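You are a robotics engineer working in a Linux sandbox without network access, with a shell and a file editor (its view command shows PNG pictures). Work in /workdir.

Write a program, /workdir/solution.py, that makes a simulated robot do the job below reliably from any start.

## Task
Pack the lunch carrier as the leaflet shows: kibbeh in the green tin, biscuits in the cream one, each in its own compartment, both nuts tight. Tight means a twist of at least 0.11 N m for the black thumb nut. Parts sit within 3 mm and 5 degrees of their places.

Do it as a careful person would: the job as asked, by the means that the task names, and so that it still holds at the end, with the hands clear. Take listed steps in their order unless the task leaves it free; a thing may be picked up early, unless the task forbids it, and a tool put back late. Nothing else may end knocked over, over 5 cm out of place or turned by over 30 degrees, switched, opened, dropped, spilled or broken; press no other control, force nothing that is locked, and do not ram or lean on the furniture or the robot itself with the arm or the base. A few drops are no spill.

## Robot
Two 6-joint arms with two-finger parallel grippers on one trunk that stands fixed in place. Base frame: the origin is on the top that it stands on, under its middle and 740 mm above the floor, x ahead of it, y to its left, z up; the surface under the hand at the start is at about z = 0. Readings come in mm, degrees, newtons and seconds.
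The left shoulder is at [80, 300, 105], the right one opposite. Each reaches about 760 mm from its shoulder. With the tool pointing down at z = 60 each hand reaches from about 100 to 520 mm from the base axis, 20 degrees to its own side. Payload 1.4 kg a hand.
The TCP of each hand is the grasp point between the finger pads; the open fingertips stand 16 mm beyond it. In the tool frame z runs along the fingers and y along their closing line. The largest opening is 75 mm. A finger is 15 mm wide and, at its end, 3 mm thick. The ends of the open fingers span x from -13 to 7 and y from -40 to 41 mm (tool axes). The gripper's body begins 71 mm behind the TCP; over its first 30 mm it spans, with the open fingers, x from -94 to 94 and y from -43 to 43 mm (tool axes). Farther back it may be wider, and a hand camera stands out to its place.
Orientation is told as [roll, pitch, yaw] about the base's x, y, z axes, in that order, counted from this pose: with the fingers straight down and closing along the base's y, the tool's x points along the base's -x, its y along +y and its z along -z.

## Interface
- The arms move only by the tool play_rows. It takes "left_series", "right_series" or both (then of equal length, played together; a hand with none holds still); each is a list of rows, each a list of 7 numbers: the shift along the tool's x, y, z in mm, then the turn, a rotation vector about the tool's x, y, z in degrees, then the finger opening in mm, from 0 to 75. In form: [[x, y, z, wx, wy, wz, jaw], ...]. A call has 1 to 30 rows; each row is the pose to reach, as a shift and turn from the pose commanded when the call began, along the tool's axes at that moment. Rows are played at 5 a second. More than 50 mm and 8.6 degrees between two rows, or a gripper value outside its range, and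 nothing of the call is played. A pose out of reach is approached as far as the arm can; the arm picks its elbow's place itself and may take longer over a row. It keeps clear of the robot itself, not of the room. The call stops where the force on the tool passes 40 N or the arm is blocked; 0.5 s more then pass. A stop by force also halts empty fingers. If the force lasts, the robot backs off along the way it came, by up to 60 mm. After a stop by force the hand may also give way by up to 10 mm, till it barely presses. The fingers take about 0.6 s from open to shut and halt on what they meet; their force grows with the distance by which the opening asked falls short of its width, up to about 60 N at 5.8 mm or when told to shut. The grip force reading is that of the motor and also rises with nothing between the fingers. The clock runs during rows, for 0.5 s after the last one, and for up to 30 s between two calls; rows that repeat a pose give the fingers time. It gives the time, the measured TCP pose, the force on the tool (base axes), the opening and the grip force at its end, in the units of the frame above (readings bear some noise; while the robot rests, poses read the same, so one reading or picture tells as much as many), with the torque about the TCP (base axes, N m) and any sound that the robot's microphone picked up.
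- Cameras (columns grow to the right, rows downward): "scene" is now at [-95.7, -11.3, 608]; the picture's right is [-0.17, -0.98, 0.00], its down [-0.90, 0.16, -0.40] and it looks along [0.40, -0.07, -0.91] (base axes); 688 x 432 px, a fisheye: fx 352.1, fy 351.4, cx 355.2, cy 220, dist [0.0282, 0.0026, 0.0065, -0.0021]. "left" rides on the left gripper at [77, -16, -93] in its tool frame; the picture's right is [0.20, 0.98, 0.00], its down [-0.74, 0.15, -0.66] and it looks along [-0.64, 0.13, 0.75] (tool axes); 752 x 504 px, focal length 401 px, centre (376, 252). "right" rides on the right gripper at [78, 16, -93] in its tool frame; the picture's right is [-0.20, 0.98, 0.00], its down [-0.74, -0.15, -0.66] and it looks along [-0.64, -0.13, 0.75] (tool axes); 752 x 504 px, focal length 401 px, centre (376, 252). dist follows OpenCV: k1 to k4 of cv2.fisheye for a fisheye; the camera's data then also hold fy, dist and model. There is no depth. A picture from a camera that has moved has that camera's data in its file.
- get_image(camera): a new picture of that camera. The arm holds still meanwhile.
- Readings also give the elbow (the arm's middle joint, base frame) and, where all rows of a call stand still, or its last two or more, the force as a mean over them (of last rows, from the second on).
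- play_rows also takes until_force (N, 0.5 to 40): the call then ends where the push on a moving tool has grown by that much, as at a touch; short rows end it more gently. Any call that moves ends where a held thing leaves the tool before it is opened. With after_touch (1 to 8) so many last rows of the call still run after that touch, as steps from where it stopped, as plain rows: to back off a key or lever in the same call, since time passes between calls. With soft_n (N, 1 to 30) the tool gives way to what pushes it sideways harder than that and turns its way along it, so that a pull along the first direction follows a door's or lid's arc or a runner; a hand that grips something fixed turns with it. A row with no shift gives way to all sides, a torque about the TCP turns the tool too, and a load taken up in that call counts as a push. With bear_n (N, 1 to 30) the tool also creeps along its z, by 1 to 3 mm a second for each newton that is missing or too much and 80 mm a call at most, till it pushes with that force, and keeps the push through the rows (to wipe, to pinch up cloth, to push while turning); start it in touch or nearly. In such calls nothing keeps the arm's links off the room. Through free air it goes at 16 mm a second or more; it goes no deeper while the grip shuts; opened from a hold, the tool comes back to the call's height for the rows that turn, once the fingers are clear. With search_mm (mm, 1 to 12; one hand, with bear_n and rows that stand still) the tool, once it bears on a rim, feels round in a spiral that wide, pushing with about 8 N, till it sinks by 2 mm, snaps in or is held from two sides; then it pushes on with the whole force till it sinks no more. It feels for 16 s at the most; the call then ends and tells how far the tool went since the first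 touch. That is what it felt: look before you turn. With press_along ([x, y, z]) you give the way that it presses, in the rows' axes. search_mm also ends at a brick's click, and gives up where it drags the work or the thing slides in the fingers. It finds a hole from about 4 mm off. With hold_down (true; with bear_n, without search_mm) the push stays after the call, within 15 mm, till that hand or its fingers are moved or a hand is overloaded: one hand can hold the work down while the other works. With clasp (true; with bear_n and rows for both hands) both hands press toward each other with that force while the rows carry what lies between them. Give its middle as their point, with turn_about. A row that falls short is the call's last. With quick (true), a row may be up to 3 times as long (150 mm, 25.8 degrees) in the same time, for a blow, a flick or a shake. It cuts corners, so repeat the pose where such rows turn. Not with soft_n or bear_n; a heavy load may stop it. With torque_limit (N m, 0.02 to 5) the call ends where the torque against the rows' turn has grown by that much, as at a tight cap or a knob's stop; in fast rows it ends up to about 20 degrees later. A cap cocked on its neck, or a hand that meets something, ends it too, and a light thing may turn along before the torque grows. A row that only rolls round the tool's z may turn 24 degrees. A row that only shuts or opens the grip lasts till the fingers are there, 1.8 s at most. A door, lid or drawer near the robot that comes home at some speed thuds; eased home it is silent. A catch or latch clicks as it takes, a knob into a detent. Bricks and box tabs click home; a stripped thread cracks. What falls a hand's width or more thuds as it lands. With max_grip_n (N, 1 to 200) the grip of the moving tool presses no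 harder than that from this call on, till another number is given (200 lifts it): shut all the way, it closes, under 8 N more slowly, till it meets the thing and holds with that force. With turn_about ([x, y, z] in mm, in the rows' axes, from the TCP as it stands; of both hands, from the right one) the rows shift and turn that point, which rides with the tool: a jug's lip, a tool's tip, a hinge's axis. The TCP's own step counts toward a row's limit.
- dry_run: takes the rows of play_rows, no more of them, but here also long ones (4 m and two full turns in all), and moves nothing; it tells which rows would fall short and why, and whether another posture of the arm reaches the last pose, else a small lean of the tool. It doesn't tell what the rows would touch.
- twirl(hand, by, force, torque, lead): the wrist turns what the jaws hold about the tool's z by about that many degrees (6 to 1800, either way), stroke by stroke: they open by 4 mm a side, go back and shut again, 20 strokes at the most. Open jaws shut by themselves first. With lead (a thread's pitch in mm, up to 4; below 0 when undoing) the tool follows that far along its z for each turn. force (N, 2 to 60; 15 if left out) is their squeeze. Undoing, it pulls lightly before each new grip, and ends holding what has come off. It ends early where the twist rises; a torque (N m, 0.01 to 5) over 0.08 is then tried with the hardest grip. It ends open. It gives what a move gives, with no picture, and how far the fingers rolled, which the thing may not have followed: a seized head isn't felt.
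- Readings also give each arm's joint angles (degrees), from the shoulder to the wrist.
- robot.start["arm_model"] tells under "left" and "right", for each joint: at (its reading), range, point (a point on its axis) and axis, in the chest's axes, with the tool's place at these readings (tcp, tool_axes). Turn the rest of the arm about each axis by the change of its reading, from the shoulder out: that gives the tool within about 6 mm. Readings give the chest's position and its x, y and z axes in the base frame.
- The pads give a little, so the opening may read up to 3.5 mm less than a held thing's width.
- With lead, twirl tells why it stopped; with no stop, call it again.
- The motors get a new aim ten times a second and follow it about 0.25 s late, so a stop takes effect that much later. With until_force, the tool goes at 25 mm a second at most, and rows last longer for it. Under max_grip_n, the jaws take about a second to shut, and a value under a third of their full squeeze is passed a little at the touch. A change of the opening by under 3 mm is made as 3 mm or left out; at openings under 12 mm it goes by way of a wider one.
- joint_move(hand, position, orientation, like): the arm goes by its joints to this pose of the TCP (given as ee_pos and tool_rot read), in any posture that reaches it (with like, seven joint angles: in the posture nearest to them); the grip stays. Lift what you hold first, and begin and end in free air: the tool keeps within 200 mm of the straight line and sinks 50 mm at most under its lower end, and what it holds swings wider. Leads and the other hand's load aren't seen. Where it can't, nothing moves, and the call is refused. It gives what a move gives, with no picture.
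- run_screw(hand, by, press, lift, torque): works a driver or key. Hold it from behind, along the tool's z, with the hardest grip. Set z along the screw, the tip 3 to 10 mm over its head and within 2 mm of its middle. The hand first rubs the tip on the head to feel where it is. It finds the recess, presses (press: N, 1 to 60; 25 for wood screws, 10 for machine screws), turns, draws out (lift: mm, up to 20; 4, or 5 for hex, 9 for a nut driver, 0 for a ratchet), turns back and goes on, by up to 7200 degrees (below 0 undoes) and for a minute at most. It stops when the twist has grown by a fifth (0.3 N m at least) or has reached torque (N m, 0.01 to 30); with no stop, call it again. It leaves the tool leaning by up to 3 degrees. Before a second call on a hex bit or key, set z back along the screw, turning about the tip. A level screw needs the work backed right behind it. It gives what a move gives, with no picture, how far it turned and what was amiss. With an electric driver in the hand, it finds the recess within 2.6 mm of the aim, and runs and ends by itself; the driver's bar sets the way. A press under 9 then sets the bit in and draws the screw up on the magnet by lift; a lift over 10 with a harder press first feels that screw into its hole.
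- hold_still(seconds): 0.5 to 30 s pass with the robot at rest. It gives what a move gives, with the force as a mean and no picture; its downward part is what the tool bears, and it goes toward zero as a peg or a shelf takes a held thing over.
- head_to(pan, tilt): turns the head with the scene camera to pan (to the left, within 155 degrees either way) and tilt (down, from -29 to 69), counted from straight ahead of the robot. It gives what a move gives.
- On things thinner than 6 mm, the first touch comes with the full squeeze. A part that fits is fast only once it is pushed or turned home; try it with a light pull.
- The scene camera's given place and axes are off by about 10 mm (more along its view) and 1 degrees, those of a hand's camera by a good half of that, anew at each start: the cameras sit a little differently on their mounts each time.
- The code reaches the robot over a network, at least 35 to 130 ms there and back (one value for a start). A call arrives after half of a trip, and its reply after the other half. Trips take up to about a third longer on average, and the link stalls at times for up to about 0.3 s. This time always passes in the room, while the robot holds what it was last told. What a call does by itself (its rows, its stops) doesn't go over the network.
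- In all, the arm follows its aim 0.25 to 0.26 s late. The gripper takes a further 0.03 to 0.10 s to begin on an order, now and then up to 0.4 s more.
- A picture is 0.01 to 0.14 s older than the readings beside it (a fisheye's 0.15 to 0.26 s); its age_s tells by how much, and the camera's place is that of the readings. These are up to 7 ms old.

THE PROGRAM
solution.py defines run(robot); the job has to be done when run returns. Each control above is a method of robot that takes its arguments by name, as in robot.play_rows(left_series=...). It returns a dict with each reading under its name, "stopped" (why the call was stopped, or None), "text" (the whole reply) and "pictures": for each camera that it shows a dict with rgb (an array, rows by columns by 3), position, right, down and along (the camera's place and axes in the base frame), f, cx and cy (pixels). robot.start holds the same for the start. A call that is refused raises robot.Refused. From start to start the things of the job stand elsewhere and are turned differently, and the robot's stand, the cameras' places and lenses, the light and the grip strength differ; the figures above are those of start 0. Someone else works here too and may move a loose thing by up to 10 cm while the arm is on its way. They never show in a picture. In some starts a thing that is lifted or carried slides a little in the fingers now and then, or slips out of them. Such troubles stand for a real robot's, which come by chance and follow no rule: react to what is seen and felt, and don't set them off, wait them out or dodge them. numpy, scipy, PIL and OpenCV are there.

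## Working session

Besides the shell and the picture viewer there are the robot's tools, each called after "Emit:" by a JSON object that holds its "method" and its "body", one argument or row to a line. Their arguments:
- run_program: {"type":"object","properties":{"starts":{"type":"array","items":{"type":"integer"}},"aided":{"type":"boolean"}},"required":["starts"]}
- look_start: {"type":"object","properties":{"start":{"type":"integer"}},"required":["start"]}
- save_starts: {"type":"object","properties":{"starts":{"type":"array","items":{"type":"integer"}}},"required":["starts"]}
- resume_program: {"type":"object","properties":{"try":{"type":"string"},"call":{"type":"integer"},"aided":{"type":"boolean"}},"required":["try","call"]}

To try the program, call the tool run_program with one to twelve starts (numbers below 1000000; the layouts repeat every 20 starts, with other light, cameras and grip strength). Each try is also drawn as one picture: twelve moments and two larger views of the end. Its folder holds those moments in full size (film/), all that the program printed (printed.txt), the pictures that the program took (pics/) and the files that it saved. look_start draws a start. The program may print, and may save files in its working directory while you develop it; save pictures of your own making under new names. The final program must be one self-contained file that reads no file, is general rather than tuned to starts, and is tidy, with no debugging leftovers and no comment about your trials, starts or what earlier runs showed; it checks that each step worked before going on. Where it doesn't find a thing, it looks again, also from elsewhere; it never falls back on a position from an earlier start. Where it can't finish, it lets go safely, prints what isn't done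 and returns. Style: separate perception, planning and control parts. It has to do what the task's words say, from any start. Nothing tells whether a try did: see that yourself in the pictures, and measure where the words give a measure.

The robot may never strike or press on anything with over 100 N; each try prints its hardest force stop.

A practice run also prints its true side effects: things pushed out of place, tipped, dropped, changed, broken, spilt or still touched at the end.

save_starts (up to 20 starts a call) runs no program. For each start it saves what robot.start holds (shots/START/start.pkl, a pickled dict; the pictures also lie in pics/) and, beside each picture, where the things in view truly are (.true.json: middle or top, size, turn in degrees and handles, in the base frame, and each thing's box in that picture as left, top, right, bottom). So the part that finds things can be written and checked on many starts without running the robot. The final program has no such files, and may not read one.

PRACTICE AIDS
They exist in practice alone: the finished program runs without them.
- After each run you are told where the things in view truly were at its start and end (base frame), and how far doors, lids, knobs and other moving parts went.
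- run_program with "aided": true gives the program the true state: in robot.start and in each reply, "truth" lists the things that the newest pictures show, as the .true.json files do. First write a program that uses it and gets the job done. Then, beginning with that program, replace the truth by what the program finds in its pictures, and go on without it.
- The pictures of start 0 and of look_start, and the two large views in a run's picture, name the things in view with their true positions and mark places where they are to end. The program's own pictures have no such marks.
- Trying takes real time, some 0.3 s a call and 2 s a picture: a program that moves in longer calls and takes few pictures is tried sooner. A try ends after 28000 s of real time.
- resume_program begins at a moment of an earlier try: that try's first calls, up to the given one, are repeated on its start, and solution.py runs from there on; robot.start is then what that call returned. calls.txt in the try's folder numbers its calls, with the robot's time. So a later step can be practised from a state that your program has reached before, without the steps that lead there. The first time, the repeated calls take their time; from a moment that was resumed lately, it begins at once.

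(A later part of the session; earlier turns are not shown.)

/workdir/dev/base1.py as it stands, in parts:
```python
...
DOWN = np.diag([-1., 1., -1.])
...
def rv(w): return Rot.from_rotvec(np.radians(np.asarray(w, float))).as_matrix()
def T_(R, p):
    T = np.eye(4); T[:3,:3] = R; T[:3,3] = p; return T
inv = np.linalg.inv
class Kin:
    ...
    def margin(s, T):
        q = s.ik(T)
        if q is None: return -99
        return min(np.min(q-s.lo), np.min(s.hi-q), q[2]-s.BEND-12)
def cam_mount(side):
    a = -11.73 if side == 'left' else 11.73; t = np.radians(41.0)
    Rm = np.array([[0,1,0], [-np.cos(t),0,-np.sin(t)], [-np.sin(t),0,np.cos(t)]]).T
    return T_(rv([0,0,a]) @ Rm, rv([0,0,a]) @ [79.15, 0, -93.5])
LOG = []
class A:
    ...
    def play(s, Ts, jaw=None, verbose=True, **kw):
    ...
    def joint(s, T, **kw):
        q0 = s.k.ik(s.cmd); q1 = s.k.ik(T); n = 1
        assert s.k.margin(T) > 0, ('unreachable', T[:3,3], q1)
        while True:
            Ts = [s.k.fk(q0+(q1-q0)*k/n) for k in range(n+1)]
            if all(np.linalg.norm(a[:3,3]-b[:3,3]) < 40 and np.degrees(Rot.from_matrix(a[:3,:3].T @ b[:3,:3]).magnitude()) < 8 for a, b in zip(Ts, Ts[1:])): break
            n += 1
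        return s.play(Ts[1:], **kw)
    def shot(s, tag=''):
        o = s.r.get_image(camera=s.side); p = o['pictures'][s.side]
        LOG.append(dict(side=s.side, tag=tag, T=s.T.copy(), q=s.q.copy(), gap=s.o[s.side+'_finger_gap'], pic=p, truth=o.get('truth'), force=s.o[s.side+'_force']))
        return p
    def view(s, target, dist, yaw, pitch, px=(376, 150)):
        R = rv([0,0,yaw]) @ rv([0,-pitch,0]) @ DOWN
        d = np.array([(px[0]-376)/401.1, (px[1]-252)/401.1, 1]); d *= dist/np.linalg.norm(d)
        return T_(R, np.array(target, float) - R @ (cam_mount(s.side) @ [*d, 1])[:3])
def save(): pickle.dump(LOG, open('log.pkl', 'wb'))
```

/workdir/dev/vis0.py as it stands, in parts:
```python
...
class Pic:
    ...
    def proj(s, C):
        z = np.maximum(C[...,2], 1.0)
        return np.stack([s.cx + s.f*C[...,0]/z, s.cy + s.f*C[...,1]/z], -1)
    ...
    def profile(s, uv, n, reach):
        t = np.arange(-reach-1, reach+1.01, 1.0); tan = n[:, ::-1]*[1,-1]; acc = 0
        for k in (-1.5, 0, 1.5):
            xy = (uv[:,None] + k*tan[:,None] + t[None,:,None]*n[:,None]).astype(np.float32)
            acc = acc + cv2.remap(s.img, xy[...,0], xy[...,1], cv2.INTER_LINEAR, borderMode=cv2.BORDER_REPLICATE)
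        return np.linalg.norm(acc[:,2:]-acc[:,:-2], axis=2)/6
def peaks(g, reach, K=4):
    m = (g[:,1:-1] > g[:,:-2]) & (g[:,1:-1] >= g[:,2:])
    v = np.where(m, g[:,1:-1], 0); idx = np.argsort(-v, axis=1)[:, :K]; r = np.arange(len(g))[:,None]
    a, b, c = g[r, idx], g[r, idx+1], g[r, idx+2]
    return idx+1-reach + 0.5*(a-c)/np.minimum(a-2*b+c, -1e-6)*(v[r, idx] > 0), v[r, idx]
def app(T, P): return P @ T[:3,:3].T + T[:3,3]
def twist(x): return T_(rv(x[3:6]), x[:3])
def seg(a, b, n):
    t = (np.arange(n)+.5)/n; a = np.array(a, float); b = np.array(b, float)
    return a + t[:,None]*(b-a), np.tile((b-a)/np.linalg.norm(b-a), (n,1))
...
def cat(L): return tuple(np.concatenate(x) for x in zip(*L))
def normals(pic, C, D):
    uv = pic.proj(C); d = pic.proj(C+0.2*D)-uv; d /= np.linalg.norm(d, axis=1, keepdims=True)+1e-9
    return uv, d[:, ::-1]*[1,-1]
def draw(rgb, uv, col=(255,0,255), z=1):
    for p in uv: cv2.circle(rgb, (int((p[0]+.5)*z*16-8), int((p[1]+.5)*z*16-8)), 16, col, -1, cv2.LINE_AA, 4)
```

View /tmp/a.png

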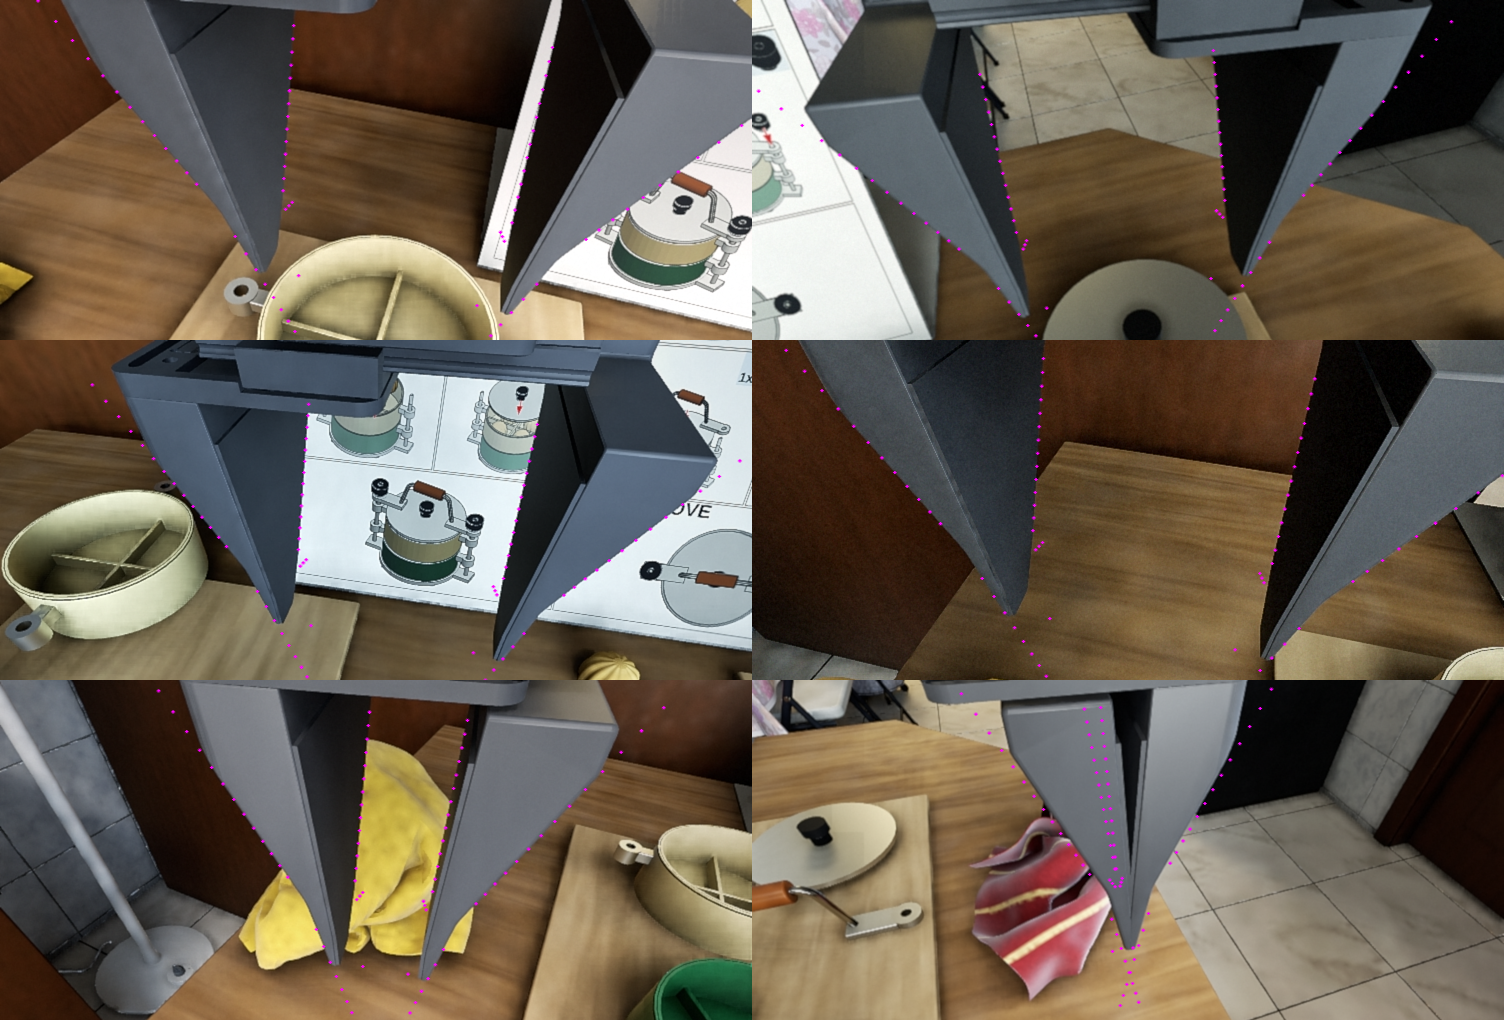

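```bash
cd /workdir; cat dev/base1.py > solution.py; cat >> solution.py <<'EOF'
def run(robot):
    L = A(robot, 'left'); Rr = A(robot, 'right')
    tr = robot.start['truth']; tr = tr['things'] if isinstance(tr, dict) else tr
    def high(a, T):
        p = T[:3,3]; d = p[:2]-a.k.base[:2]; az = np.degrees(np.arctan2(d[1], d[0])); r = min(np.linalg.norm(d), 380)
        return T_(rv([0,0,az]) @ rv([0,-20,0]) @ DOWN, [*(a.k.base[:2]+d/np.linalg.norm(d)*r), 210])
    def look(a, tag, target, dist, dyaw, pitch, px=(376,150), via=True):
        d = np.array(target[:2])-a.k.base[:2]; az = np.degrees(np.arctan2(d[1], d[0]))
        for extra in (0, 5, 10, 15, 20, 30):
            T = a.view(target, dist, az+dyaw, pitch+extra, px)
            if a.k.margin(T) > 2: break
        else:
            print('skip', tag); return
        if via: a.joint(high(a, a.cmd), verbose=False); a.joint(high(a, T), verbose=False)
        print(tag, end=' '); a.joint(T); a.shot(tag)
    get = lambda n: [t['centre'] for t in tr if t['name'] == n]
    try:
        for a in (L, Rr):
            a.joint(T_(rv([0,0,-a.k.sg*45]) @ DOWN, [230, a.k.sg*240, 160]))
            for j in (75, 40, 20, 0):
                a.play([a.cmd]*2, jaw=j, verbose=False); a.shot('finger')
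            a.jaw = 75; a.joint(T_(DOWN, [230, a.k.sg*450, 160]))
        F = get('lunch carrier frame')[0]
        for a in (L, Rr):
            for k, (dy, p) in enumerate([(0,0), (-50,10), (50,10), (0,15)]):
                look(a, 'frame', [F[0], F[1], 40], 240, dy, p, via=k == 0)
            if a is L:
                for c in get('enamel tin'):
                    for k, (dy, p) in enumerate([(0,0), (-70,0), (70,0), (0,20)]):
                        look(a, 'tin', c, 200, dy, p, via=k == 0)
            else:
                for n in ('carrying handle', 'carrier lid'):
                    for k, (dy, p) in enumerate([(0,0), (-70,0), (70,0)]):
                        look(a, n.split()[1], get(n)[0], 210, dy, p, via=k == 0)
            a.joint(high(a, a.cmd)); a.joint(T_(rv([0,0,a.k.sg*60]) @ rv([0,-15,0]) @ DOWN, [200, a.k.sg*540, 190]))
        for pan, tilt in [(0, 60), (-45, 69), (30, 60)]:
            robot.head_to(pan=pan, tilt=tilt); o = robot.get_image(camera='scene')
            LOG.append(dict(side='scene', tag='scene', pic=o['pictures']['scene'], truth=o['truth']))
    finally:
        save()
EOF
```

```text
(no output)
```

Emit:
{"method": "run_program", "body": {
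  "starts": [3,8,10,19],
  "aided": true
}}

```text
start 3: the program crashed; ended at 45 s after 40 calls; force stops 0; side effects: none; picture: runs/005_start3/film.png
truly, at the start (base frame, mm): lunch carrier frame middle [189.0, 31.0, 56.0], turned 179.0 degrees; enamel tin middle [211.0, 254.0, 28.0], turned -92.0 degrees; enamel tin middle [369.0, 163.0, 28.0], turned -89.0 degrees; kibbeh ball middle [159.0, -144.0, 21.0], turned -30.0 degrees; maamoul biscuit middle [170.0, -232.0, 21.0], turned -62.0 degrees; kibbeh ball middle [257.0, -158.0, 21.0], turned -90.0 degrees; maamoul biscuit middle [257.0, -223.0, 21.0], turned -90.0 degrees; kibbeh ball middle [341.0, -30.0, 13.0], turned 21.0 degrees; maamoul biscuit middle [359.0, -165.0, 21.0], turned 69.0 degrees; kibbeh ball middle [427.0, -117.0, 17.0], turned -48.0 degrees; maamoul biscuit middle [397.0, -223.0, 21.0], turned -90.0 degrees; carrier lid middle [454.0, -380.0, 21.0], turned 81.0 degrees; carrying handle middle [265.0, -333.0, 35.0], turned -90.0 degrees; black thumb nut middle [190.0, -293.0, 18.0], turned -90.0 degrees; pastry board middle [295.0, -278.0, 4.0], turned -90.0 degrees; tin board middle [287.0, 252.0, 4.0], turned -92.0 degrees
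truly, at the end (base frame, mm): lunch carrier frame middle [189.0, 31.0, 56.0], turned 179.0 degrees; enamel tin middle [211.0, 254.0, 28.0], turned -92.0 degrees; enamel tin middle [369.0, 163.0, 28.0], turned -89.0 degrees; kibbeh ball middle [159.0, -144.0, 21.0], turned -30.0 degrees; maamoul biscuit middle [170.0, -232.0, 21.0], turned -62.0 degrees; kibbeh ball middle [257.0, -158.0, 21.0], turned -90.0 degrees; maamoul biscuit middle [257.0, -223.0, 21.0], turned -90.0 degrees; kibbeh ball middle [341.0, -30.0, 13.0], turned 21.0 degrees; maamoul biscuit middle [359.0, -165.0, 21.0], turned 69.0 degrees; kibbeh ball middle [427.0, -117.0, 17.0], turned -48.0 degrees; maamoul biscuit middle [397.0, -223.0, 21.0], turned -90.0 degrees; carrier lid middle [454.0, -380.0, 21.0], turned 81.0 degrees; carrying handle middle [265.0, -333.0, 35.0], turned -90.0 degrees; black thumb nut middle [190.0, -293.0, 18.0], turned -90.0 degrees; black thumb nut middle [155.0, -346.0, 18.0], turned -13.0 degrees; tin board middle [287.0, 252.0, 4.0], turned -92.0 degrees
2. ] [-0.1 -0.   0.2] F [2.0, -0.5, 1.3] gap 74.9 None 1.8 []
left cmd [230. 450. 160.] [ 0.  0. -0.] err [-0.5 -0.4 -0.5] [-0.1 -0.1 -0. ] F [-1.5, -2.0, -1.8] gap 74.9 None 8.6 []
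right cmd [ 230. -240.  160.] [ 0.  0. 45.] err [ 1.4 -0.7 -1.6] [ 0.2  0.2 -0.5] F [1.4, 1.1, 1.1] gap 74.9 None 10.4 []
right cmd [ 230. -450.  160.] [0. 0. 0.] err [ 0.  -1.6  0.2] [-0.2  0.2 -0.1] F [-2.7, 1.9, -1.9] gap 74.9 None 17.3 []
frame left cmd [171.5  53.9 160.8] [  0.    0.  -64.4] err [-0.6 -0.6  2.4] [-0.1 -0.3 -0.3] F [-1.5, 2.8, -2.0] gap 74.9 None 23.7 []
frame left cmd [203.8  77.8 154.1] [  -0.   -10.  -114.4] err [-0.6  0.2  0.1] [0.1 0.  0.3] F [2.2, -3.5, 2.3] gap 74.9 None 25.8 []
frame left cmd [140.3  37.4 154.1] [  0.  -10.  -14.4] err [-0.1 -0.1 -0.2] [-0.   0.2 -0.2] F [-0.7, 2.6, -3.2] gap 74.9 None 29.1 []
frame left cmd [158.4  81.2 149.4] [ -0.  -15.  -64.4] err [ 0.6 -0.   0.3] [ 0.2  0.2 -0. ] F [-0.9, 1.5, -2.5] gap 74.9 None 31.2 []
tin left cmd [200.2 255.  113.1] [  0.    0.  -16.9] err [-2.2  2.  -0.9] [-0.1 -0.2 -0.2] F [-0.6, 0.0, 1.6] gap 74.9 None 35.3 []
tin left cmd [208.2 264.5 113.1] [  0.    0.  -86.9] err [-0.  -0.5  0.4] [-0.3 -0.2  0.2] F [1.0, -0.2, 0.3] gap 74.9 None 37.9 []
tin left cmd [206.4 244.2 113.1] [ 0.   0.  53.1] err [-1.2 -0.4  1. ] [-0.2  0.1 -0.3] F [1.0, 0.2, 0.2] gap 74.9 None 42.3 []
tin left cmd [173.  263.3 104.4] [ -0.  -20.  -16.9] err [-0.8 -3.4  0.5] [-1.5  2.4  6.7] F [0.9, 1.4, 0.6] gap 74.9 None 45.0 ["left hand out of reach, approached as far as the arm can: row 10 (row 10: the arm would meet the robot's body; short by 3.0 mm and 7.0 degrees)"]
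Traceback (most recent call last):
  File "solution.py", line 111, in run
    look(a, 'tin', c, 200, dy, p, via=k == 0)
    ~~~~^^^^^^^^^^^^^^^^^^^^^^^^^^^^^^^^^^^^^
  File "solution.py", line 95, in look
    if via: a.joint(high(a, a.cmd), verbose=False); a.joint(high(a, T), verbose=False)
            ~~~~~~~^^^^^^^^^^^^^^^^^^^^^^^^^^^^^^^
  File "solution.py", line 67, in joint
    assert s.k.margin(T) > 0, ('unreachable', T[:3,3], q1)
           ^^^^^^^^^^^^^^^^^
AssertionError: ('unreachable', array([172.2, 259.9, 210. ]), array([ 1.96667628e+01, -3.62562422e+01,  1.08235548e+02,  8.80206938e+01,
        9.00000000e+01, -2.01632734e-15]))

start 8: the program ran to its end; ended at 107 s after 86 calls; force stops 0; side effects: none; picture: runs/005_start8/film.png
truly, at the start (base frame, mm): lunch carrier frame middle [302.0, 115.0, 56.0], turned -83.0 degrees; enamel tin middle [257.0, 351.0, 28.0], turned -86.0 degrees; enamel tin middle [409.0, 361.0, 28.0], turned -86.0 degrees; kibbeh ball middle [81.0, -55.0, 13.0], turned -23.0 degrees; maamoul biscuit middle [254.0, -116.0, 21.0], turned -114.0 degrees; kibbeh ball middle [307.0, -54.0, 21.0], turned -91.0 degrees; maamoul biscuit middle [306.0, -119.0, 21.0], turned -91.0 degrees; kibbeh ball middle [412.0, 182.0, 13.0], turned -110.0 degrees; maamoul biscuit middle [376.0, -119.0, 21.0], turned -91.0 degrees; kibbeh ball middle [462.0, 120.0, 13.0], turned 150.0 degrees; maamoul biscuit middle [459.0, -86.0, 21.0], turned -86.0 degrees; carrier lid middle [406.0, -217.0, 22.0], turned 176.0 degrees; carrying handle middle [313.0, -229.0, 35.0], turned -91.0 degrees; black thumb nut middle [249.0, -209.0, 18.0], turned -2.0 degrees; black thumb nut middle [153.0, -203.0, 10.0], turned -117.0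 degrees; tin board middle [333.0, 356.0, 4.0], turned -86.0 degrees
truly, at the end (base frame, mm): lunch carrier frame middle [302.0, 115.0, 56.0], turned -83.0 degrees; enamel tin middle [257.0, 351.0, 28.0], turned -86.0 degrees; enamel tin middle [409.0, 361.0, 28.0], turned -86.0 degrees; kibbeh ball middle [81.0, -55.0, 13.0], turned -23.0 degrees; maamoul biscuit middle [254.0, -116.0, 21.0], turned -114.0 degrees; kibbeh ball middle [307.0, -54.0, 21.0], turned -91.0 degrees; maamoul biscuit middle [306.0, -119.0, 21.0], turned -91.0 degrees; kibbeh ball middle [412.0, 182.0, 13.0], turned -110.0 degrees; maamoul biscuit middle [376.0, -119.0, 21.0], turned -91.0 degrees; kibbeh ball middle [462.0, 120.0, 13.0], turned 150.0 degrees; maamoul biscuit middle [459.0, -86.0, 21.0], turned -86.0 degrees; carrier lid middle [406.0, -217.0, 22.0], turned 176.0 degrees; carrying handle middle [313.0, -229.0, 35.0], turned -91.0 degrees; black thumb nut middle [249.0, -209.0, 18.0], turned -2.0 degrees; black thumb nut middle [153.0, -203.0, 10.0], turned -117.0 degrees; yellow t-shirt middle [310.0, 617.0, 36.0], its own corners (two of the hem, then the upper outer ends) [[241.0, 623.0, 1.0], [304.0, 612.0, 1.0], [367.0, 556.0, 12.0], [251.0, 673.0, 4.0]], the middle of its top edge [396.0, 614.0, 2.0], 17% lying open
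eft cmd [219.7 339.1 104.4] [  0.  -20.   14.5] err [-0.4  0.   0.1] [-0.   0.   0.2] F [0.8, 1.4, 1.3] gap 74.9 None 43.3 []
tin left cmd [398.9 357.  113.1] [0.  0.  9.9] err [ 0.5 -0.1  0.8] [ 0.  -0.1 -0.1] F [-0.3, 0.8, -0.1] gap 74.9 None 47.2 []
tin left cmd [401.8 369.1 113.1] [  0.    0.  -60.1] err [-0.7 -0.2 -0.7] [-0.   0.4  0.4] F [-2.7, -0.8, -1.1] gap 74.9 None 49.6 []
tin left cmd [409.3 350.2 113.1] [ 0.   0.  79.9] err [ 0.1  0.  -0. ] [ 0.2 -0.1 -0.2] F [2.2, 0.3, 0.9] gap 74.9 None 53.9 []
tin left cmd [370.9 352.1 104.4] [ -0.  -20.    9.9] err [-0.1  1.  -0.4] [-0.   0.2  0.4] F [-0.9, -0.6, -1.3] gap 74.9 None 56.5 []
left cmd [370.9 352.1 210. ] [ -0.  -20.    9.5] err [-1.5  0.6 -0.1] [ 0.2 -0.1  0.3] F [-3.4, -1.0, -2.6] gap 74.9 None 57.7 []
left cmd [200. 540. 190.] [ -0. -15.  60.] err [-0.2 -1.3  0.6] [ 0.2 -0.   0.1] F [-0.2, -1.1, -0.6] gap 74.9 None 59.7 []
frame right cmd [267.5  67.4 149.4] [  0.  -15.   59.8] err [ 0.1 -1.1  1.4] [-0.  -0.1  0.1] F [-0.8, 1.3, 1.3] gap 74.6 None 66.7 []
frame right cmd [234.2 109.3 143.9] [  0.  -20.    9.8] err [0.1 1.  0.8] [ 0.1 -0.1  0.1] F [-1.1, -4.5, -1.9] gap 74.6 None 68.7 []
frame right cmd [319.4  49.2 143.9] [ -0.  -20.  109.8] err [ 0.6 -0.6 -1.2] [-0.1  0.1 -0.3] F [-0.9, -1.0, -1.5] gap 74.6 None 71.9 []
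frame right cmd [267.5  67.4 149.4] [  0.  -15.   59.8] err [ 0.2  0.7 -1. ] [-0.1  0.3  0.2] F [0.3, 3.3, 0.7] gap 74.6 None 74.0 []
handle right cmd [ 297.7 -230.1  129.1] [ 0.   0.  15.7] err [-0.5 -1.1  0.9] [-0.2 -0.1 -0.2] F [2.2, 0.9, 2.3] gap 74.6 None 78.3 []
handle right cmd [ 306.8 -215.   129.1] [  0.    0.  -54.3] err [ 0.6 -0.1 -0.6] [-0.1  0.2  0.2] F [2.1, 0.1, 0.6] gap 74.6 None 80.7 []
handle right cmd [ 308.8 -243.7  129.1] [ 0.   0.  85.7] err [ 0.  -0.1  0. ] [ 0.   0.  -0.2] F [2.7, 1.4, 0.7] gap 74.6 None 85.0 []
lid right cmd [ 390.7 -217.5  116.1] [ 0.   0.  13.5] err [1.7 0.1 0.5] [ 0.  -0.1  0.1] F [-1.7, 0.5, 0.1] gap 74.6 None 89.9 []
lid right cmd [ 400.3 -202.8  116.1] [  0.    0.  -56.5] err [ 0.2 -0.3 -0.8] [-0.1  0.2  0.3] F [3.4, 1.2, 1.6] gap 74.6 None 92.3 []
lid right cmd [ 401.2 -231.5  116.1] [ 0.   0.  83.5] err [ 0.1  0.1 -0.6] [0. 0. 0.] F [2.7, 1.0, 0.3] gap 74.6 None 96.7 []
right cmd [ 401.2 -231.5  210. ] [ -0.  -20.   11.3] err [ 0.9  0.8 -0.3] [-0.1  0.1  0.1] F [3.9, 0.9, 2.8] gap 74.6 None 99.3 []
right cmd [ 200. -540.  190.] [  0. -15. -60.] err [ 0.6 -0.1  1.2] [-0.3  0.1 -0.3] F [0.0, 0.6, -1.0] gap 74.6 None 102.0 []

start 10: the program ran to its end; ended at 113 s after 86 calls; force stops 0; side effects: none; picture: runs/005_start10/film.png
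truly, at the start (base frame, mm): lunch carrier frame middle [365.0, 104.0, 56.0], turned -15.0 degrees; enamel tin middle [274.0, 350.0, 28.0], turned -90.0 degrees; enamel tin middle [426.0, 350.0, 28.0], turned -90.0 degrees; kibbeh ball middle [151.0, -13.0, 13.0], turned -92.0 degrees; maamoul biscuit middle [205.0, -143.0, 21.0], turned -55.0 degrees; kibbeh ball middle [307.0, -58.0, 21.0], turned -90.0 degrees; maamoul biscuit middle [307.0, -123.0, 21.0], turned -90.0 degrees; kibbeh ball middle [390.0, -39.0, 21.0], turned -36.0 degrees; maamoul biscuit middle [377.0, -123.0, 21.0], turned -90.0 degrees; kibbeh ball middle [447.0, -58.0, 21.0], turned -90.0 degrees; maamoul biscuit middle [437.0, -122.0, 21.0], turned 0.0 degrees; carrier lid middle [440.0, -226.0, 22.0], turned 1.0 degrees; carrying handle middle [315.0, -233.0, 35.0], turned -90.0 degrees; black thumb nut middle [211.0, -216.0, 18.0], turned -50.0 degrees; black thumb nut middle [153.0, -268.0, 10.0], turned 37.0 degrees; tin board middle [350.0, 350.0, 4.0], turned -90.0 degrees
truly, at the end (base frame, mm): lunch carrier frame middle [365.0, 104.0, 56.0], turned -15.0 degrees; enamel tin middle [274.0, 350.0, 28.0], turned -90.0 degrees; enamel tin middle [426.0, 350.0, 28.0], turned -90.0 degrees; kibbeh ball middle [151.0, -13.0, 13.0], turned -92.0 degrees; maamoul biscuit middle [205.0, -143.0, 21.0], turned -55.0 degrees; kibbeh ball middle [307.0, -58.0, 21.0], turned -90.0 degrees; maamoul biscuit middle [307.0, -123.0, 21.0], turned -90.0 degrees; kibbeh ball middle [390.0, -39.0, 21.0], turned -36.0 degrees; maamoul biscuit middle [377.0, -123.0, 21.0], turned -90.0 degrees; kibbeh ball middle [447.0, -58.0, 21.0], turned -90.0 degrees; maamoul biscuit middle [437.0, -122.0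, 21.0], turned 0.0 degrees; carrier lid middle [440.0, -226.0, 22.0], turned 1.0 degrees; carrying handle middle [315.0, -233.0, 35.0], turned -90.0 degrees; black thumb nut middle [211.0, -216.0, 18.0], turned -50.0 degrees; black thumb nut middle [153.0, -268.0, 10.0], turned 37.0 degrees; yellow t-shirt middle [310.0, 617.0, 36.0], its own corners (two of the hem, then the upper outer ends) [[241.0, 623.0, 1.0], [304.0, 612.0, 1.0], [367.0, 556.0, 12.0], [251.0, 673.0, 4.0]], the middle of its top edge [396.0, 614.0, 2.0], 17% lying open
 cmd [236.5 339.  104.4] [  0.  -20.   13.2] err [ 0.9 -0.3  0.5] [-0.   0.2  0.1] F [0.8, -0.5, 0.6] gap 75.0 None 45.3 []
tin left cmd [415.8 346.4 113.1] [0.  0.  7.8] err [ 0.7 -0.4  0.6] [-0.2 -0.3 -0.2] F [-2.3, -0.3, -0.4] gap 75.0 None 49.5 []
tin left cmd [419.1 358.3 113.1] [  0.    0.  -62.2] err [-0.4 -0.2 -0.8] [-0.1  0.2  0.2] F [3.3, 0.5, 1.1] gap 75.0 None 52.1 []
tin left cmd [425.9 339.2 113.1] [ 0.   0.  77.8] err [ 0.5 -0.2  0.2] [ 0.   0.  -0.3] F [-1.9, -0.2, 0.6] gap 75.0 None 56.5 []
tin left cmd [387.6 342.5 104.4] [  0.  -20.    7.8] err [0.  0.2 0. ] [-0.1  0.1  0.1] F [4.0, 0.7, 2.2] gap 75.0 None 59.4 []
left cmd [387.6 342.5 210. ] [  0.  -20.    7.4] err [-0.9  0.2 -2.9] [ 0.  -0.2  0.1] F [2.6, 0.0, 2.3] gap 75.0 None 61.0 []
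left cmd [200. 540. 190.] [ -0. -15.  60.] err [-2.6  1.  -0.6] [-0.1  0.   0.2] F [2.3, 1.7, 2.3] gap 75.0 None 63.2 []
frame right cmd [325.1  60.8 149.4] [ -0.  -15.   52.9] err [-0.9 -0.  -0.9] [ 0.2 -0.3  0.2] F [-3.7, -5.1, -3.5] gap 75.0 None 70.3 []
frame right cmd [288.2 105.9 137.6] [ -0.  -25.    2.9] err [0.  0.6 0.9] [ 0.2  0.  -0.1] F [1.3, 2.0, 0.2] gap 75.0 None 72.4 []
frame right cmd [376.5  28.  137.6] [  0.  -25.  102.9] err [ 0.9 -0.8  1.1] [ 0.  -0.1 -0.1] F [-5.1, -3.9, -2.6] gap 75.0 None 76.0 []
frame right cmd [325.1  60.8 149.4] [  0.  -15.   52.9] err [-0.2  0.1  0.5] [0.2 0.2 0.1] F [5.3, 4.8, 3.4] gap 75.0 None 78.2 []
handle right cmd [ 299.7 -233.8  129.1] [ 0.   0.  14.7] err [-1.6 -0.9  0.8] [ 0.1 -0.3 -0.1] F [-1.7, -0.8, 0.9] gap 75.0 None 82.8 []
handle right cmd [ 309.  -218.9  129.1] [  0.    0.  -55.3] err [-0.4 -0.2  0.1] [-0.1  0.1  0.2] F [1.5, 0.3, 0.7] gap 75.0 None 85.3 []
handle right cmd [ 310.5 -247.6  129.1] [ 0.   0.  84.7] err [-0.3 -0.1 -0.1] [-0.1  0.1 -0.3] F [-2.5, -1.8, -0.8] gap 75.0 None 89.7 []
lid right cmd [ 424.7 -225.8  116.1] [ 0.  0. 11.] err [ 0.6  0.2 -1.4] [ 0.  -0.1  0.1] F [-5.5, -1.2, -3.0] gap 75.0 None 94.9 []
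lid right cmd [ 434.9 -211.5  116.1] [  0.   0. -59.] err [ 0.3 -0.3 -0.6] [-0.   0.2  0.1] F [-4.2, 0.6, -1.3] gap 75.0 None 97.5 []
lid right cmd [ 434.6 -240.3  116.1] [ 0.  0. 81.] err [ 0.9  0.1 -0.2] [-0.  -0.1 -0.1] F [-2.3, -1.1, -1.4] gap 75.0 None 101.8 []
right cmd [ 434.6 -240.3  210. ] [  0.  -20.    9.1] err [ 0.   0.4 -1. ] [-0.1  0.2  0.3] F [-1.6, -0.7, -2.3] gap 75.0 None 104.6 []
right cmd [ 200. -540.  190.] [  0. -15. -60.] err [ 1.  -0.3 -1.1] [ 0.3  0.2 -0. ] F [-0.7, 2.1, -0.7] gap 75.0 None 107.6 []

start 19: the program ran to its end; ended at 109 s after 86 calls; force stops 0; side effects: none; picture: runs/005_start19/film.png
truly, at the start (base frame, mm): lunch carrier frame middle [291.0, 12.0, 56.0], turned -90.0 degrees; enamel tin middle [244.0, 311.0, 28.0], turned 135.0 degrees; enamel tin middle [479.0, 302.0, 28.0], turned 164.0 degrees; kibbeh ball middle [202.0, -100.0, 16.0], turned 1.0 degrees; maamoul biscuit middle [237.0, -223.0, 21.0], turned -90.0 degrees; kibbeh ball middle [308.0, -134.0, 21.0], turned 41.0 degrees; maamoul biscuit middle [307.0, -223.0, 21.0], turned -90.0 degrees; kibbeh ball middle [377.0, -158.0, 21.0], turned -90.0 degrees; maamoul biscuit middle [377.0, -223.0, 21.0], turned -90.0 degrees; kibbeh ball middle [455.0, -10.0, 13.0], turned -155.0 degrees; maamoul biscuit middle [455.0, -69.0, 13.0], turned -71.0 degrees; carrier lid middle [431.0, -371.0, 22.0], turned 173.0 degrees; carrying handle middle [315.0, -333.0, 35.0], turned -90.0 degrees; black thumb nut middle [209.0, -285.0, 18.0], turned -145.0 degrees; pastry board middle [345.0, -278.0, 4.0], turned -90.0 degrees; tin board middle [343.0, 252.0, 4.0], turned -92.0 degrees
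truly, at the end (base frame, mm): lunch carrier frame middle [291.0, 12.0, 56.0], turned -90.0 degrees; enamel tin middle [244.0, 311.0, 28.0], turned 135.0 degrees; enamel tin middle [479.0, 302.0, 28.0], turned 164.0 degrees; kibbeh ball middle [202.0, -100.0, 16.0], turned 1.0 degrees; maamoul biscuit middle [237.0, -223.0, 21.0], turned -90.0 degrees; kibbeh ball middle [308.0, -134.0, 21.0], turned 41.0 degrees; maamoul biscuit middle [307.0, -223.0, 21.0], turned -90.0 degrees; kibbeh ball middle [377.0, -158.0, 21.0], turned -90.0 degrees; maamoul biscuit middle [377.0, -223.0, 21.0], turned -90.0 degrees; kibbeh ball middle [455.0, -10.0, 13.0], turned -155.0 degrees; maamoul biscuit middle [455.0, -69.0, 13.0], turned -71.0 degrees; carrier lid middle [431.0, -371.0, 22.0], turned 173.0 degrees; carrying handle middle [315.0, -333.0, 35.0], turned -90.0 degrees; black thumb nut middle [209.0, -285.0, 18.0], turned -145.0 degrees; black thumb nut middle [186.0, -408.0, 10.0], turned 111.0 degrees; yellow t-shirt middle [310.0, 517.0, 36.0], its own corners (two of the hem, then the upper outer ends) [[241.0, 523.0, 1.0], [304.0, 512.0, 1.0], [367.0, 456.0, 12.0], [251.0, 573.0, 4.0]], the middle of its top edge [396.0, 514.0, 2.0], 17% lying open
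5.1 306.5 104.4] [ -0.  -20.    3.4] err [ 0.5 -1.4  0.2] [-0.7  0.8  2.2] F [1.8, 0.8, 1.5] gap 75.0 None 44.4 []
tin left cmd [461.  299.7 111.9] [-0.  -5.   0.3] err [ 0.3  6.4 -1.1] [-0.5  0.3  1.9] F [-5.9, 0.2, -1.2] gap 75.0 None 48.7 []
tin left cmd [473.3 311.2 113.1] [  0.    0.  -69.7] err [ 0.1 10.3 -2.4] [-0.5  0.4  2.1] F [-6.4, 0.0, -2.0] gap 75.0 None 51.1 []
tin left cmd [477.5 291.3 113.1] [ 0.   0.  70.3] err [ 0.6 10.  -1.4] [-0.5  0.6  1.8] F [-1.2, -0.1, -0.3] gap 75.0 None 55.6 []
tin left cmd [439.9 299.6 104.4] [  0.  -20.    0.3] err [ 0.2  8.1 -2.1] [-0.6  0.8  2.3] F [5.3, 0.5, 2.2] gap 75.0 None 58.3 []
left cmd [439.9 299.6 210. ] [ -0.  -20.   -0.1] err [-0.9  9.4 -2.9] [-0.5  0.7  2.4] F [0.0, -1.1, -0.8] gap 75.0 None 59.6 []
left cmd [200. 540. 190.] [ -0. -15.  60.] err [-5.6  0.5 -0.6] [-0.8  0.6  2.1] F [0.8, 1.0, 2.4] gap 75.0 None 62.3 []
frame right cmd [263.3 -15.6 157.9] [-0.  -5.  53.5] err [-2.6 -0.7 -0.2] [ 0.2 -0.1  0.2] F [-2.4, -2.9, -3.4] gap 75.0 None 68.6 []
frame right cmd [242.   14.9 154.1] [  0.  -10.    3.5] err [ 0.7 -0.9 -0.4] [-0.   0.1  0.3] F [2.7, 3.9, 0.8] gap 75.0 None 70.6 []
frame right cmd [296.7 -36.8 154.1] [  0.  -10.  103.5] err [-0.8  0.3  0.8] [-0.1  0.1 -0.3] F [1.6, 3.4, 2.4] gap 75.0 None 73.9 []
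frame right cmd [251.5 -31.5 149.4] [ -0.  -15.   53.5] err [ 1.5  0.5 -0. ] [0.1 0.3 0.3] F [3.1, 3.6, 2.6] gap 75.0 None 75.9 []
handle right cmd [ 300.5 -328.   129.1] [ 0.   0.  -7.4] err [ 0.7 -1.1  1.9] [-0.  -0.2  0.1] F [-0.1, -1.1, 1.5] gap 75.0 None 80.5 []
handle right cmd [ 314.8 -317.7  129.1] [  0.    0.  -77.4] err [-0.2  0.6  0.4] [-0.   0.1  0.2] F [2.6, -0.7, 1.9] gap 75.0 None 82.9 []
handle right cmd [ 305.3 -344.9  129.1] [ 0.   0.  62.6] err [-0.1  0.2 -0.8] [ 0.   0.  -0.1] F [0.7, 0.2, 0.8] gap 75.0 None 87.1 []
lid right cmd [ 416.9 -365.1  116.1] [  0.    0.  -10.8] err [ 2.1  2.1 -0.6] [-0.  -0.1  0. ] F [-3.4, 0.4, -1.3] gap 75.0 None 92.2 []
lid right cmd [ 431.7 -355.7  116.1] [  0.    0.  -80.8] err [ 0.2  0.  -0.2] [-0.1  0.2  0. ] F [-0.7, 0.0, 0.0] gap 75.0 None 94.6 []
lid right cmd [ 420.6 -382.3  116.1] [ 0.   0.  59.2] err [ 1.3 -0.8  0.3] [-0.1  0.2 -0.1] F [-4.5, -0.2, -1.1] gap 75.0 None 98.9 []
right cmd [ 420.6 -382.3  210. ] [ -0.  -20.  -12.9] err [ 1.  -1.1  0.1] [-0.1  0.1  0.1] F [-2.7, 0.6, -2.2] gap 75.0 None 101.5 []
right cmd [ 200. -540.  190.] [  0. -15. -60.] err [2.8 0.1 1.7] [-0.1  0.  -0. ] F [2.3, -1.1, 0.5] gap 75.0 None 103.7 []
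```

```bash
cd /workdir
cat > dev/finger_ba.py <<'EOF'
import sys; sys.path.insert(0,'/workdir/dev')
from vis0 import *
from scipy.optimize import least_squares
from scipy.sparse import lil_matrix
from PIL import Image
views=[]  # (pic, side, gap, group)
for s in range(20):
    st=pickle.load(open(f'/workdir/shots/{s}/start.pkl','rb'))
    for k,side in enumerate(('left','right')): views.append((Pic(st['pictures'][side]['rgb'],None),side,75.,2*s+k))
for run,s in (('004',0),('005',3),('005',8),('005',10),('005',19)):
    L=pickle.load(open(f'/workdir/runs/{run}_start{s}/log.pkl','rb'))
    for i in range(8): views.append((Pic(L[i]['pic']['rgb'],None),L[i]['side'],L[i]['gap'],2*s+i//4))
    for i in (8,9,12): views.append((Pic(L[i]['pic']['rgb'],None),L[i]['side'],L[i]['gap'],2*s+(L[i]['side']=='right')))
del L
# segments (a,b,n,inner)
S0=[([4.3,22.5,-54],[4.4,8.5,-21],12,0),([4.4,7.2,-17],[3.9,3.3,5.5],8,0),([3.8,2.2,7.5],[3.8,1.2,7.5],1,0),([1.5,0,7],[-5,0,5.5],3,1),([-12,-.3,3],[-52,2.4,-40],12,1)]
E0=np.array([[a,b] for a,b,_,_ in S0],float)
B=[]
for a,b in E0:
    d=(b-a)/np.linalg.norm(b-a); B.append(np.linalg.svd(d[None])[2][1:])
B=np.array(B); NV=len(S0)*4
def ends(v): return E0+np.einsum('sek,skj->sej',v.reshape(-1,2,2),B)
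def model(E,gap):
    return cat([seg((e[0]+[0,gap/2,0])*[1,sg,1],(e[1]+[0,gap/2,0])*[1,sg,1],s[2]) for sg in (1,-1) for e,s in zip(E,S0)])
def valid(gap,eye):
    return np.array([not(s[3] and (sg*eye[1]>gap/2-8 or gap<30)) for sg in (1,-1) for s in S0 for _ in range(s[2])])
sid=np.array([k for sg in (1,-1) for k,s in enumerate(S0) for _ in range(s[2])])
X=np.c_[pickle.load(open('/tmp/finger.pkl','rb'))[1][:,:6],np.zeros(40)]; v=np.zeros(NV)
FS=float(sys.argv[1])
def mount(side,x): return cam_mount(side)@twist(x)
for it,reach in enumerate((10,6,4,3,3)):
    data=[]
    for pic,side,gap,g in views:
        pic.f=401.1*(1+X[g,6]/100)
        M=mount(side,X[g]); Mi=inv(M); P,D=model(ends(v),gap); uv,n=normals(pic,app(Mi,P),D@Mi[:3,:3].T)
        o,w=peaks(pic.profile(uv,n,reach),reach); k=np.argmax(w*np.exp(-.5*(o/reach)**2),1); r=np.arange(len(k))
        ok=valid(gap,M[:3,3])&(w[r,k]>3)&(uv[:,1]<495)&(uv[:,0]>8)&(uv[:,0]<744)
        data.append((uv+n*o[r,k][:,None],n,ok))
    def res(x,raw=False):
        Xx=x[NV:].reshape(40,7); out=[]; E=ends(x[:NV]); P0=model(E,0)[0]; sg=np.repeat([1,-1],len(P0)//2)
        for (pic,side,gap,g),(t,n,ok) in zip(views,data):
            pic.f=401.1*(1+Xx[g,6]/100); P=P0.copy(); P[:,1]+=sg*gap/2
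            out.append((((pic.proj(app(inv(mount(side,Xx[g])),P))-t)*n).sum(1))[ok])
        out=np.concatenate(out)
        if raw: return out
        out=np.sign(out)*np.sqrt(np.log1p((out/(reach/8))**2))
        return np.concatenate([out,(Xx/[3.5,3.5,7,.4,.4,.4,FS]).ravel(),x[:NV]/4])
    gid=np.concatenate([np.full(d[2].sum(),w[3]) for w,d in zip(views,data)]+[np.repeat(np.arange(40),7),np.full(NV,-1)])
    def jac(x):
        r0=res(x); J=np.zeros((len(r0),len(x)))
        for k in range(NV): y=x.copy(); y[k]+=1e-4; J[:,k]=(res(y)-r0)/1e-4
        for k in range(7):
            y=x.copy(); y[NV+k::7]+=1e-4; d=(res(y)-r0)/1e-4; m=gid>=0; J[np.where(m)[0],NV+gid[m]*7+k]=d[m]
        return J
    s=least_squares(res,np.r_[v,X.ravel()],jac,max_nfev=8); v=s.x[:NV]; X=s.x[NV:].reshape(40,7)
    rr=res(s.x,True); ss=np.concatenate([sid[d[2]] for d in data])
    print(reach,s.cost,[round(float(np.median(abs(rr[ss==k]))),2) for k in range(len(S0))])
np.set_printoptions(suppress=True,linewidth=150)
print(np.round(ends(v),2).tolist()); print(np.round(X,1)[[0,1,6,7,16,17,20,21,38,39]]); print(np.round([X.std(0),X[::2].mean(0),X[1::2].mean(0)],2))
pickle.dump((ends(v),X),open('/tmp/finger2.pkl','wb'))
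S=[]
for pic,side,gap,g in [views[i] for i in (3,14,53,58)]:
    pic.f=401.1*(1+X[g,6]/100); im=pic.rgb.copy(); draw(im,pic.proj(app(inv(mount(side,X[g])),model(ends(v),gap)[0]))); S.append(im[::-1,::-1][:340])
Image.fromarray(np.vstack([np.hstack(S[i:i+2]) for i in (0,2)])).save('/tmp/a.png')
EOF
time python3 dev/finger_ba.py 2; python3 dev/finger_ba.py 0.01
```

```text
10 1920.5290887068359 [0.42, 0.77, 0.3, 0.49, 0.29]
6 1980.7643226254183 [0.31, 0.46, 0.27, 0.23, 0.2]
4 1936.3407671658051 [0.2, 0.28, 0.25, 0.14, 0.16]
3 1557.0166006525653 [0.16, 0.2, 0.2, 0.1, 0.13]
3 1490.7453882993473 [0.16, 0.19, 0.19, 0.1, 0.13]
[[[3.55, 22.57, -53.97], [3.61, 8.59, -20.96]], [[3.39, 7.43, -16.98], [3.36, 3.47, 5.52]], [[3.33, 2.2, 8.83], [3.33, 1.2, 8.83]], [[1.12, 0.02, 8.66], [-5.77, 0.11, 8.83]], [[-12.76, -0.2, 3.71], [-52.25, 2.39, -39.77]]]
[[  1.8   3.6   0.7   0.3  -0.2   0.1   0.4]
 [ -0.1  -2.   -6.8   0.9   0.1   0.1  -0.7]
 [ -2.8  -1.6   6.8   0.2   1.8  -0.4   7. ]
 [ -4.5   0.9  11.6   0.5   0.    0.2   2.2]
 [ -1.1  -3.1   7.   -0.6  -0.4   0.3   0.7]
 [ -6.    1.2 -13.2   0.8   0.5  -0.1   0.3]
 [  0.8   3.    0.7  -0.4   0.   -0.6  -0.8]
 [ -5.    4.7  -0.7   0.2  -0.1   0.3   0.2]
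 [ -2.5   1.5  -2.7  -0.5  -0.4   0.1  -1.7]
 [  1.9   3.6  -9.6  -0.    0.6  -0.1  -1.3]]
[[ 3.76  4.04  6.84  0.42  0.43  0.34  1.46]
 [ 1.43 -0.8   1.67 -0.09  0.18  0.01  0.54]
 [-0.42  1.43 -1.83  0.09 -0.11  0.04  0.33]]
10 1958.782748754907 [0.42, 0.77, 0.28, 0.5, 0.29]
6 1968.1332074037641 [0.27, 0.45, 0.22, 0.26, 0.21]
4 1846.5767030762854 [0.2, 0.27, 0.2, 0.15, 0.16]
3 1506.4073344741423 [0.16, 0.19, 0.2, 0.11, 0.14]
3 1470.5640553249664 [0.16, 0.19, 0.2, 0.11, 0.14]
[[[3.93, 22.38, -54.05], [3.88, 8.5, -21.0]], [[3.67, 7.38, -16.98], [3.63, 3.43, 5.52]], [[3.42, 2.2, 8.84], [3.42, 1.2, 8.84]], [[1.17, 0.02, 8.45], [-5.74, 0.12, 8.69]], [[-12.56, -0.19, 3.53], [-51.97, 2.36, -40.03]]]
[[  1.9   3.5   0.9   0.3  -0.2   0.1   0. ]
 [ -0.3  -1.8  -8.1   1.    0.1   0.1   0. ]
 [ -0.9  -2.5  14.6  -0.1   1.1  -0.3   0. ]
 [ -4.6   0.5  13.9   0.4   0.1   0.2   0. ]
 [ -0.5  -4.2   7.8  -1.1  -0.7   0.3   0. ]
 [ -6.    1.2 -13.1   0.8   0.5  -0.1   0. ]
 [  0.8   3.2  -0.7  -0.3   0.1  -0.6  -0. ]
 [ -5.    4.5  -0.7   0.2  -0.1   0.3   0. ]
 [ -2.4   2.   -5.3  -0.3  -0.4   0.1  -0. ]
 [  1.8   4.  -11.7   0.1   0.6  -0.1  -0. ]]
[[ 3.75  4.05  7.47  0.47  0.36  0.34  0.  ]
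 [ 1.63 -0.7   1.98 -0.08  0.11  0.01 -0.  ]
 [-0.44  1.35 -1.69  0.09 -0.12  0.05  0.  ]]
real	0m17.268s
user	0m27.466s
sys	0m0.858s
```

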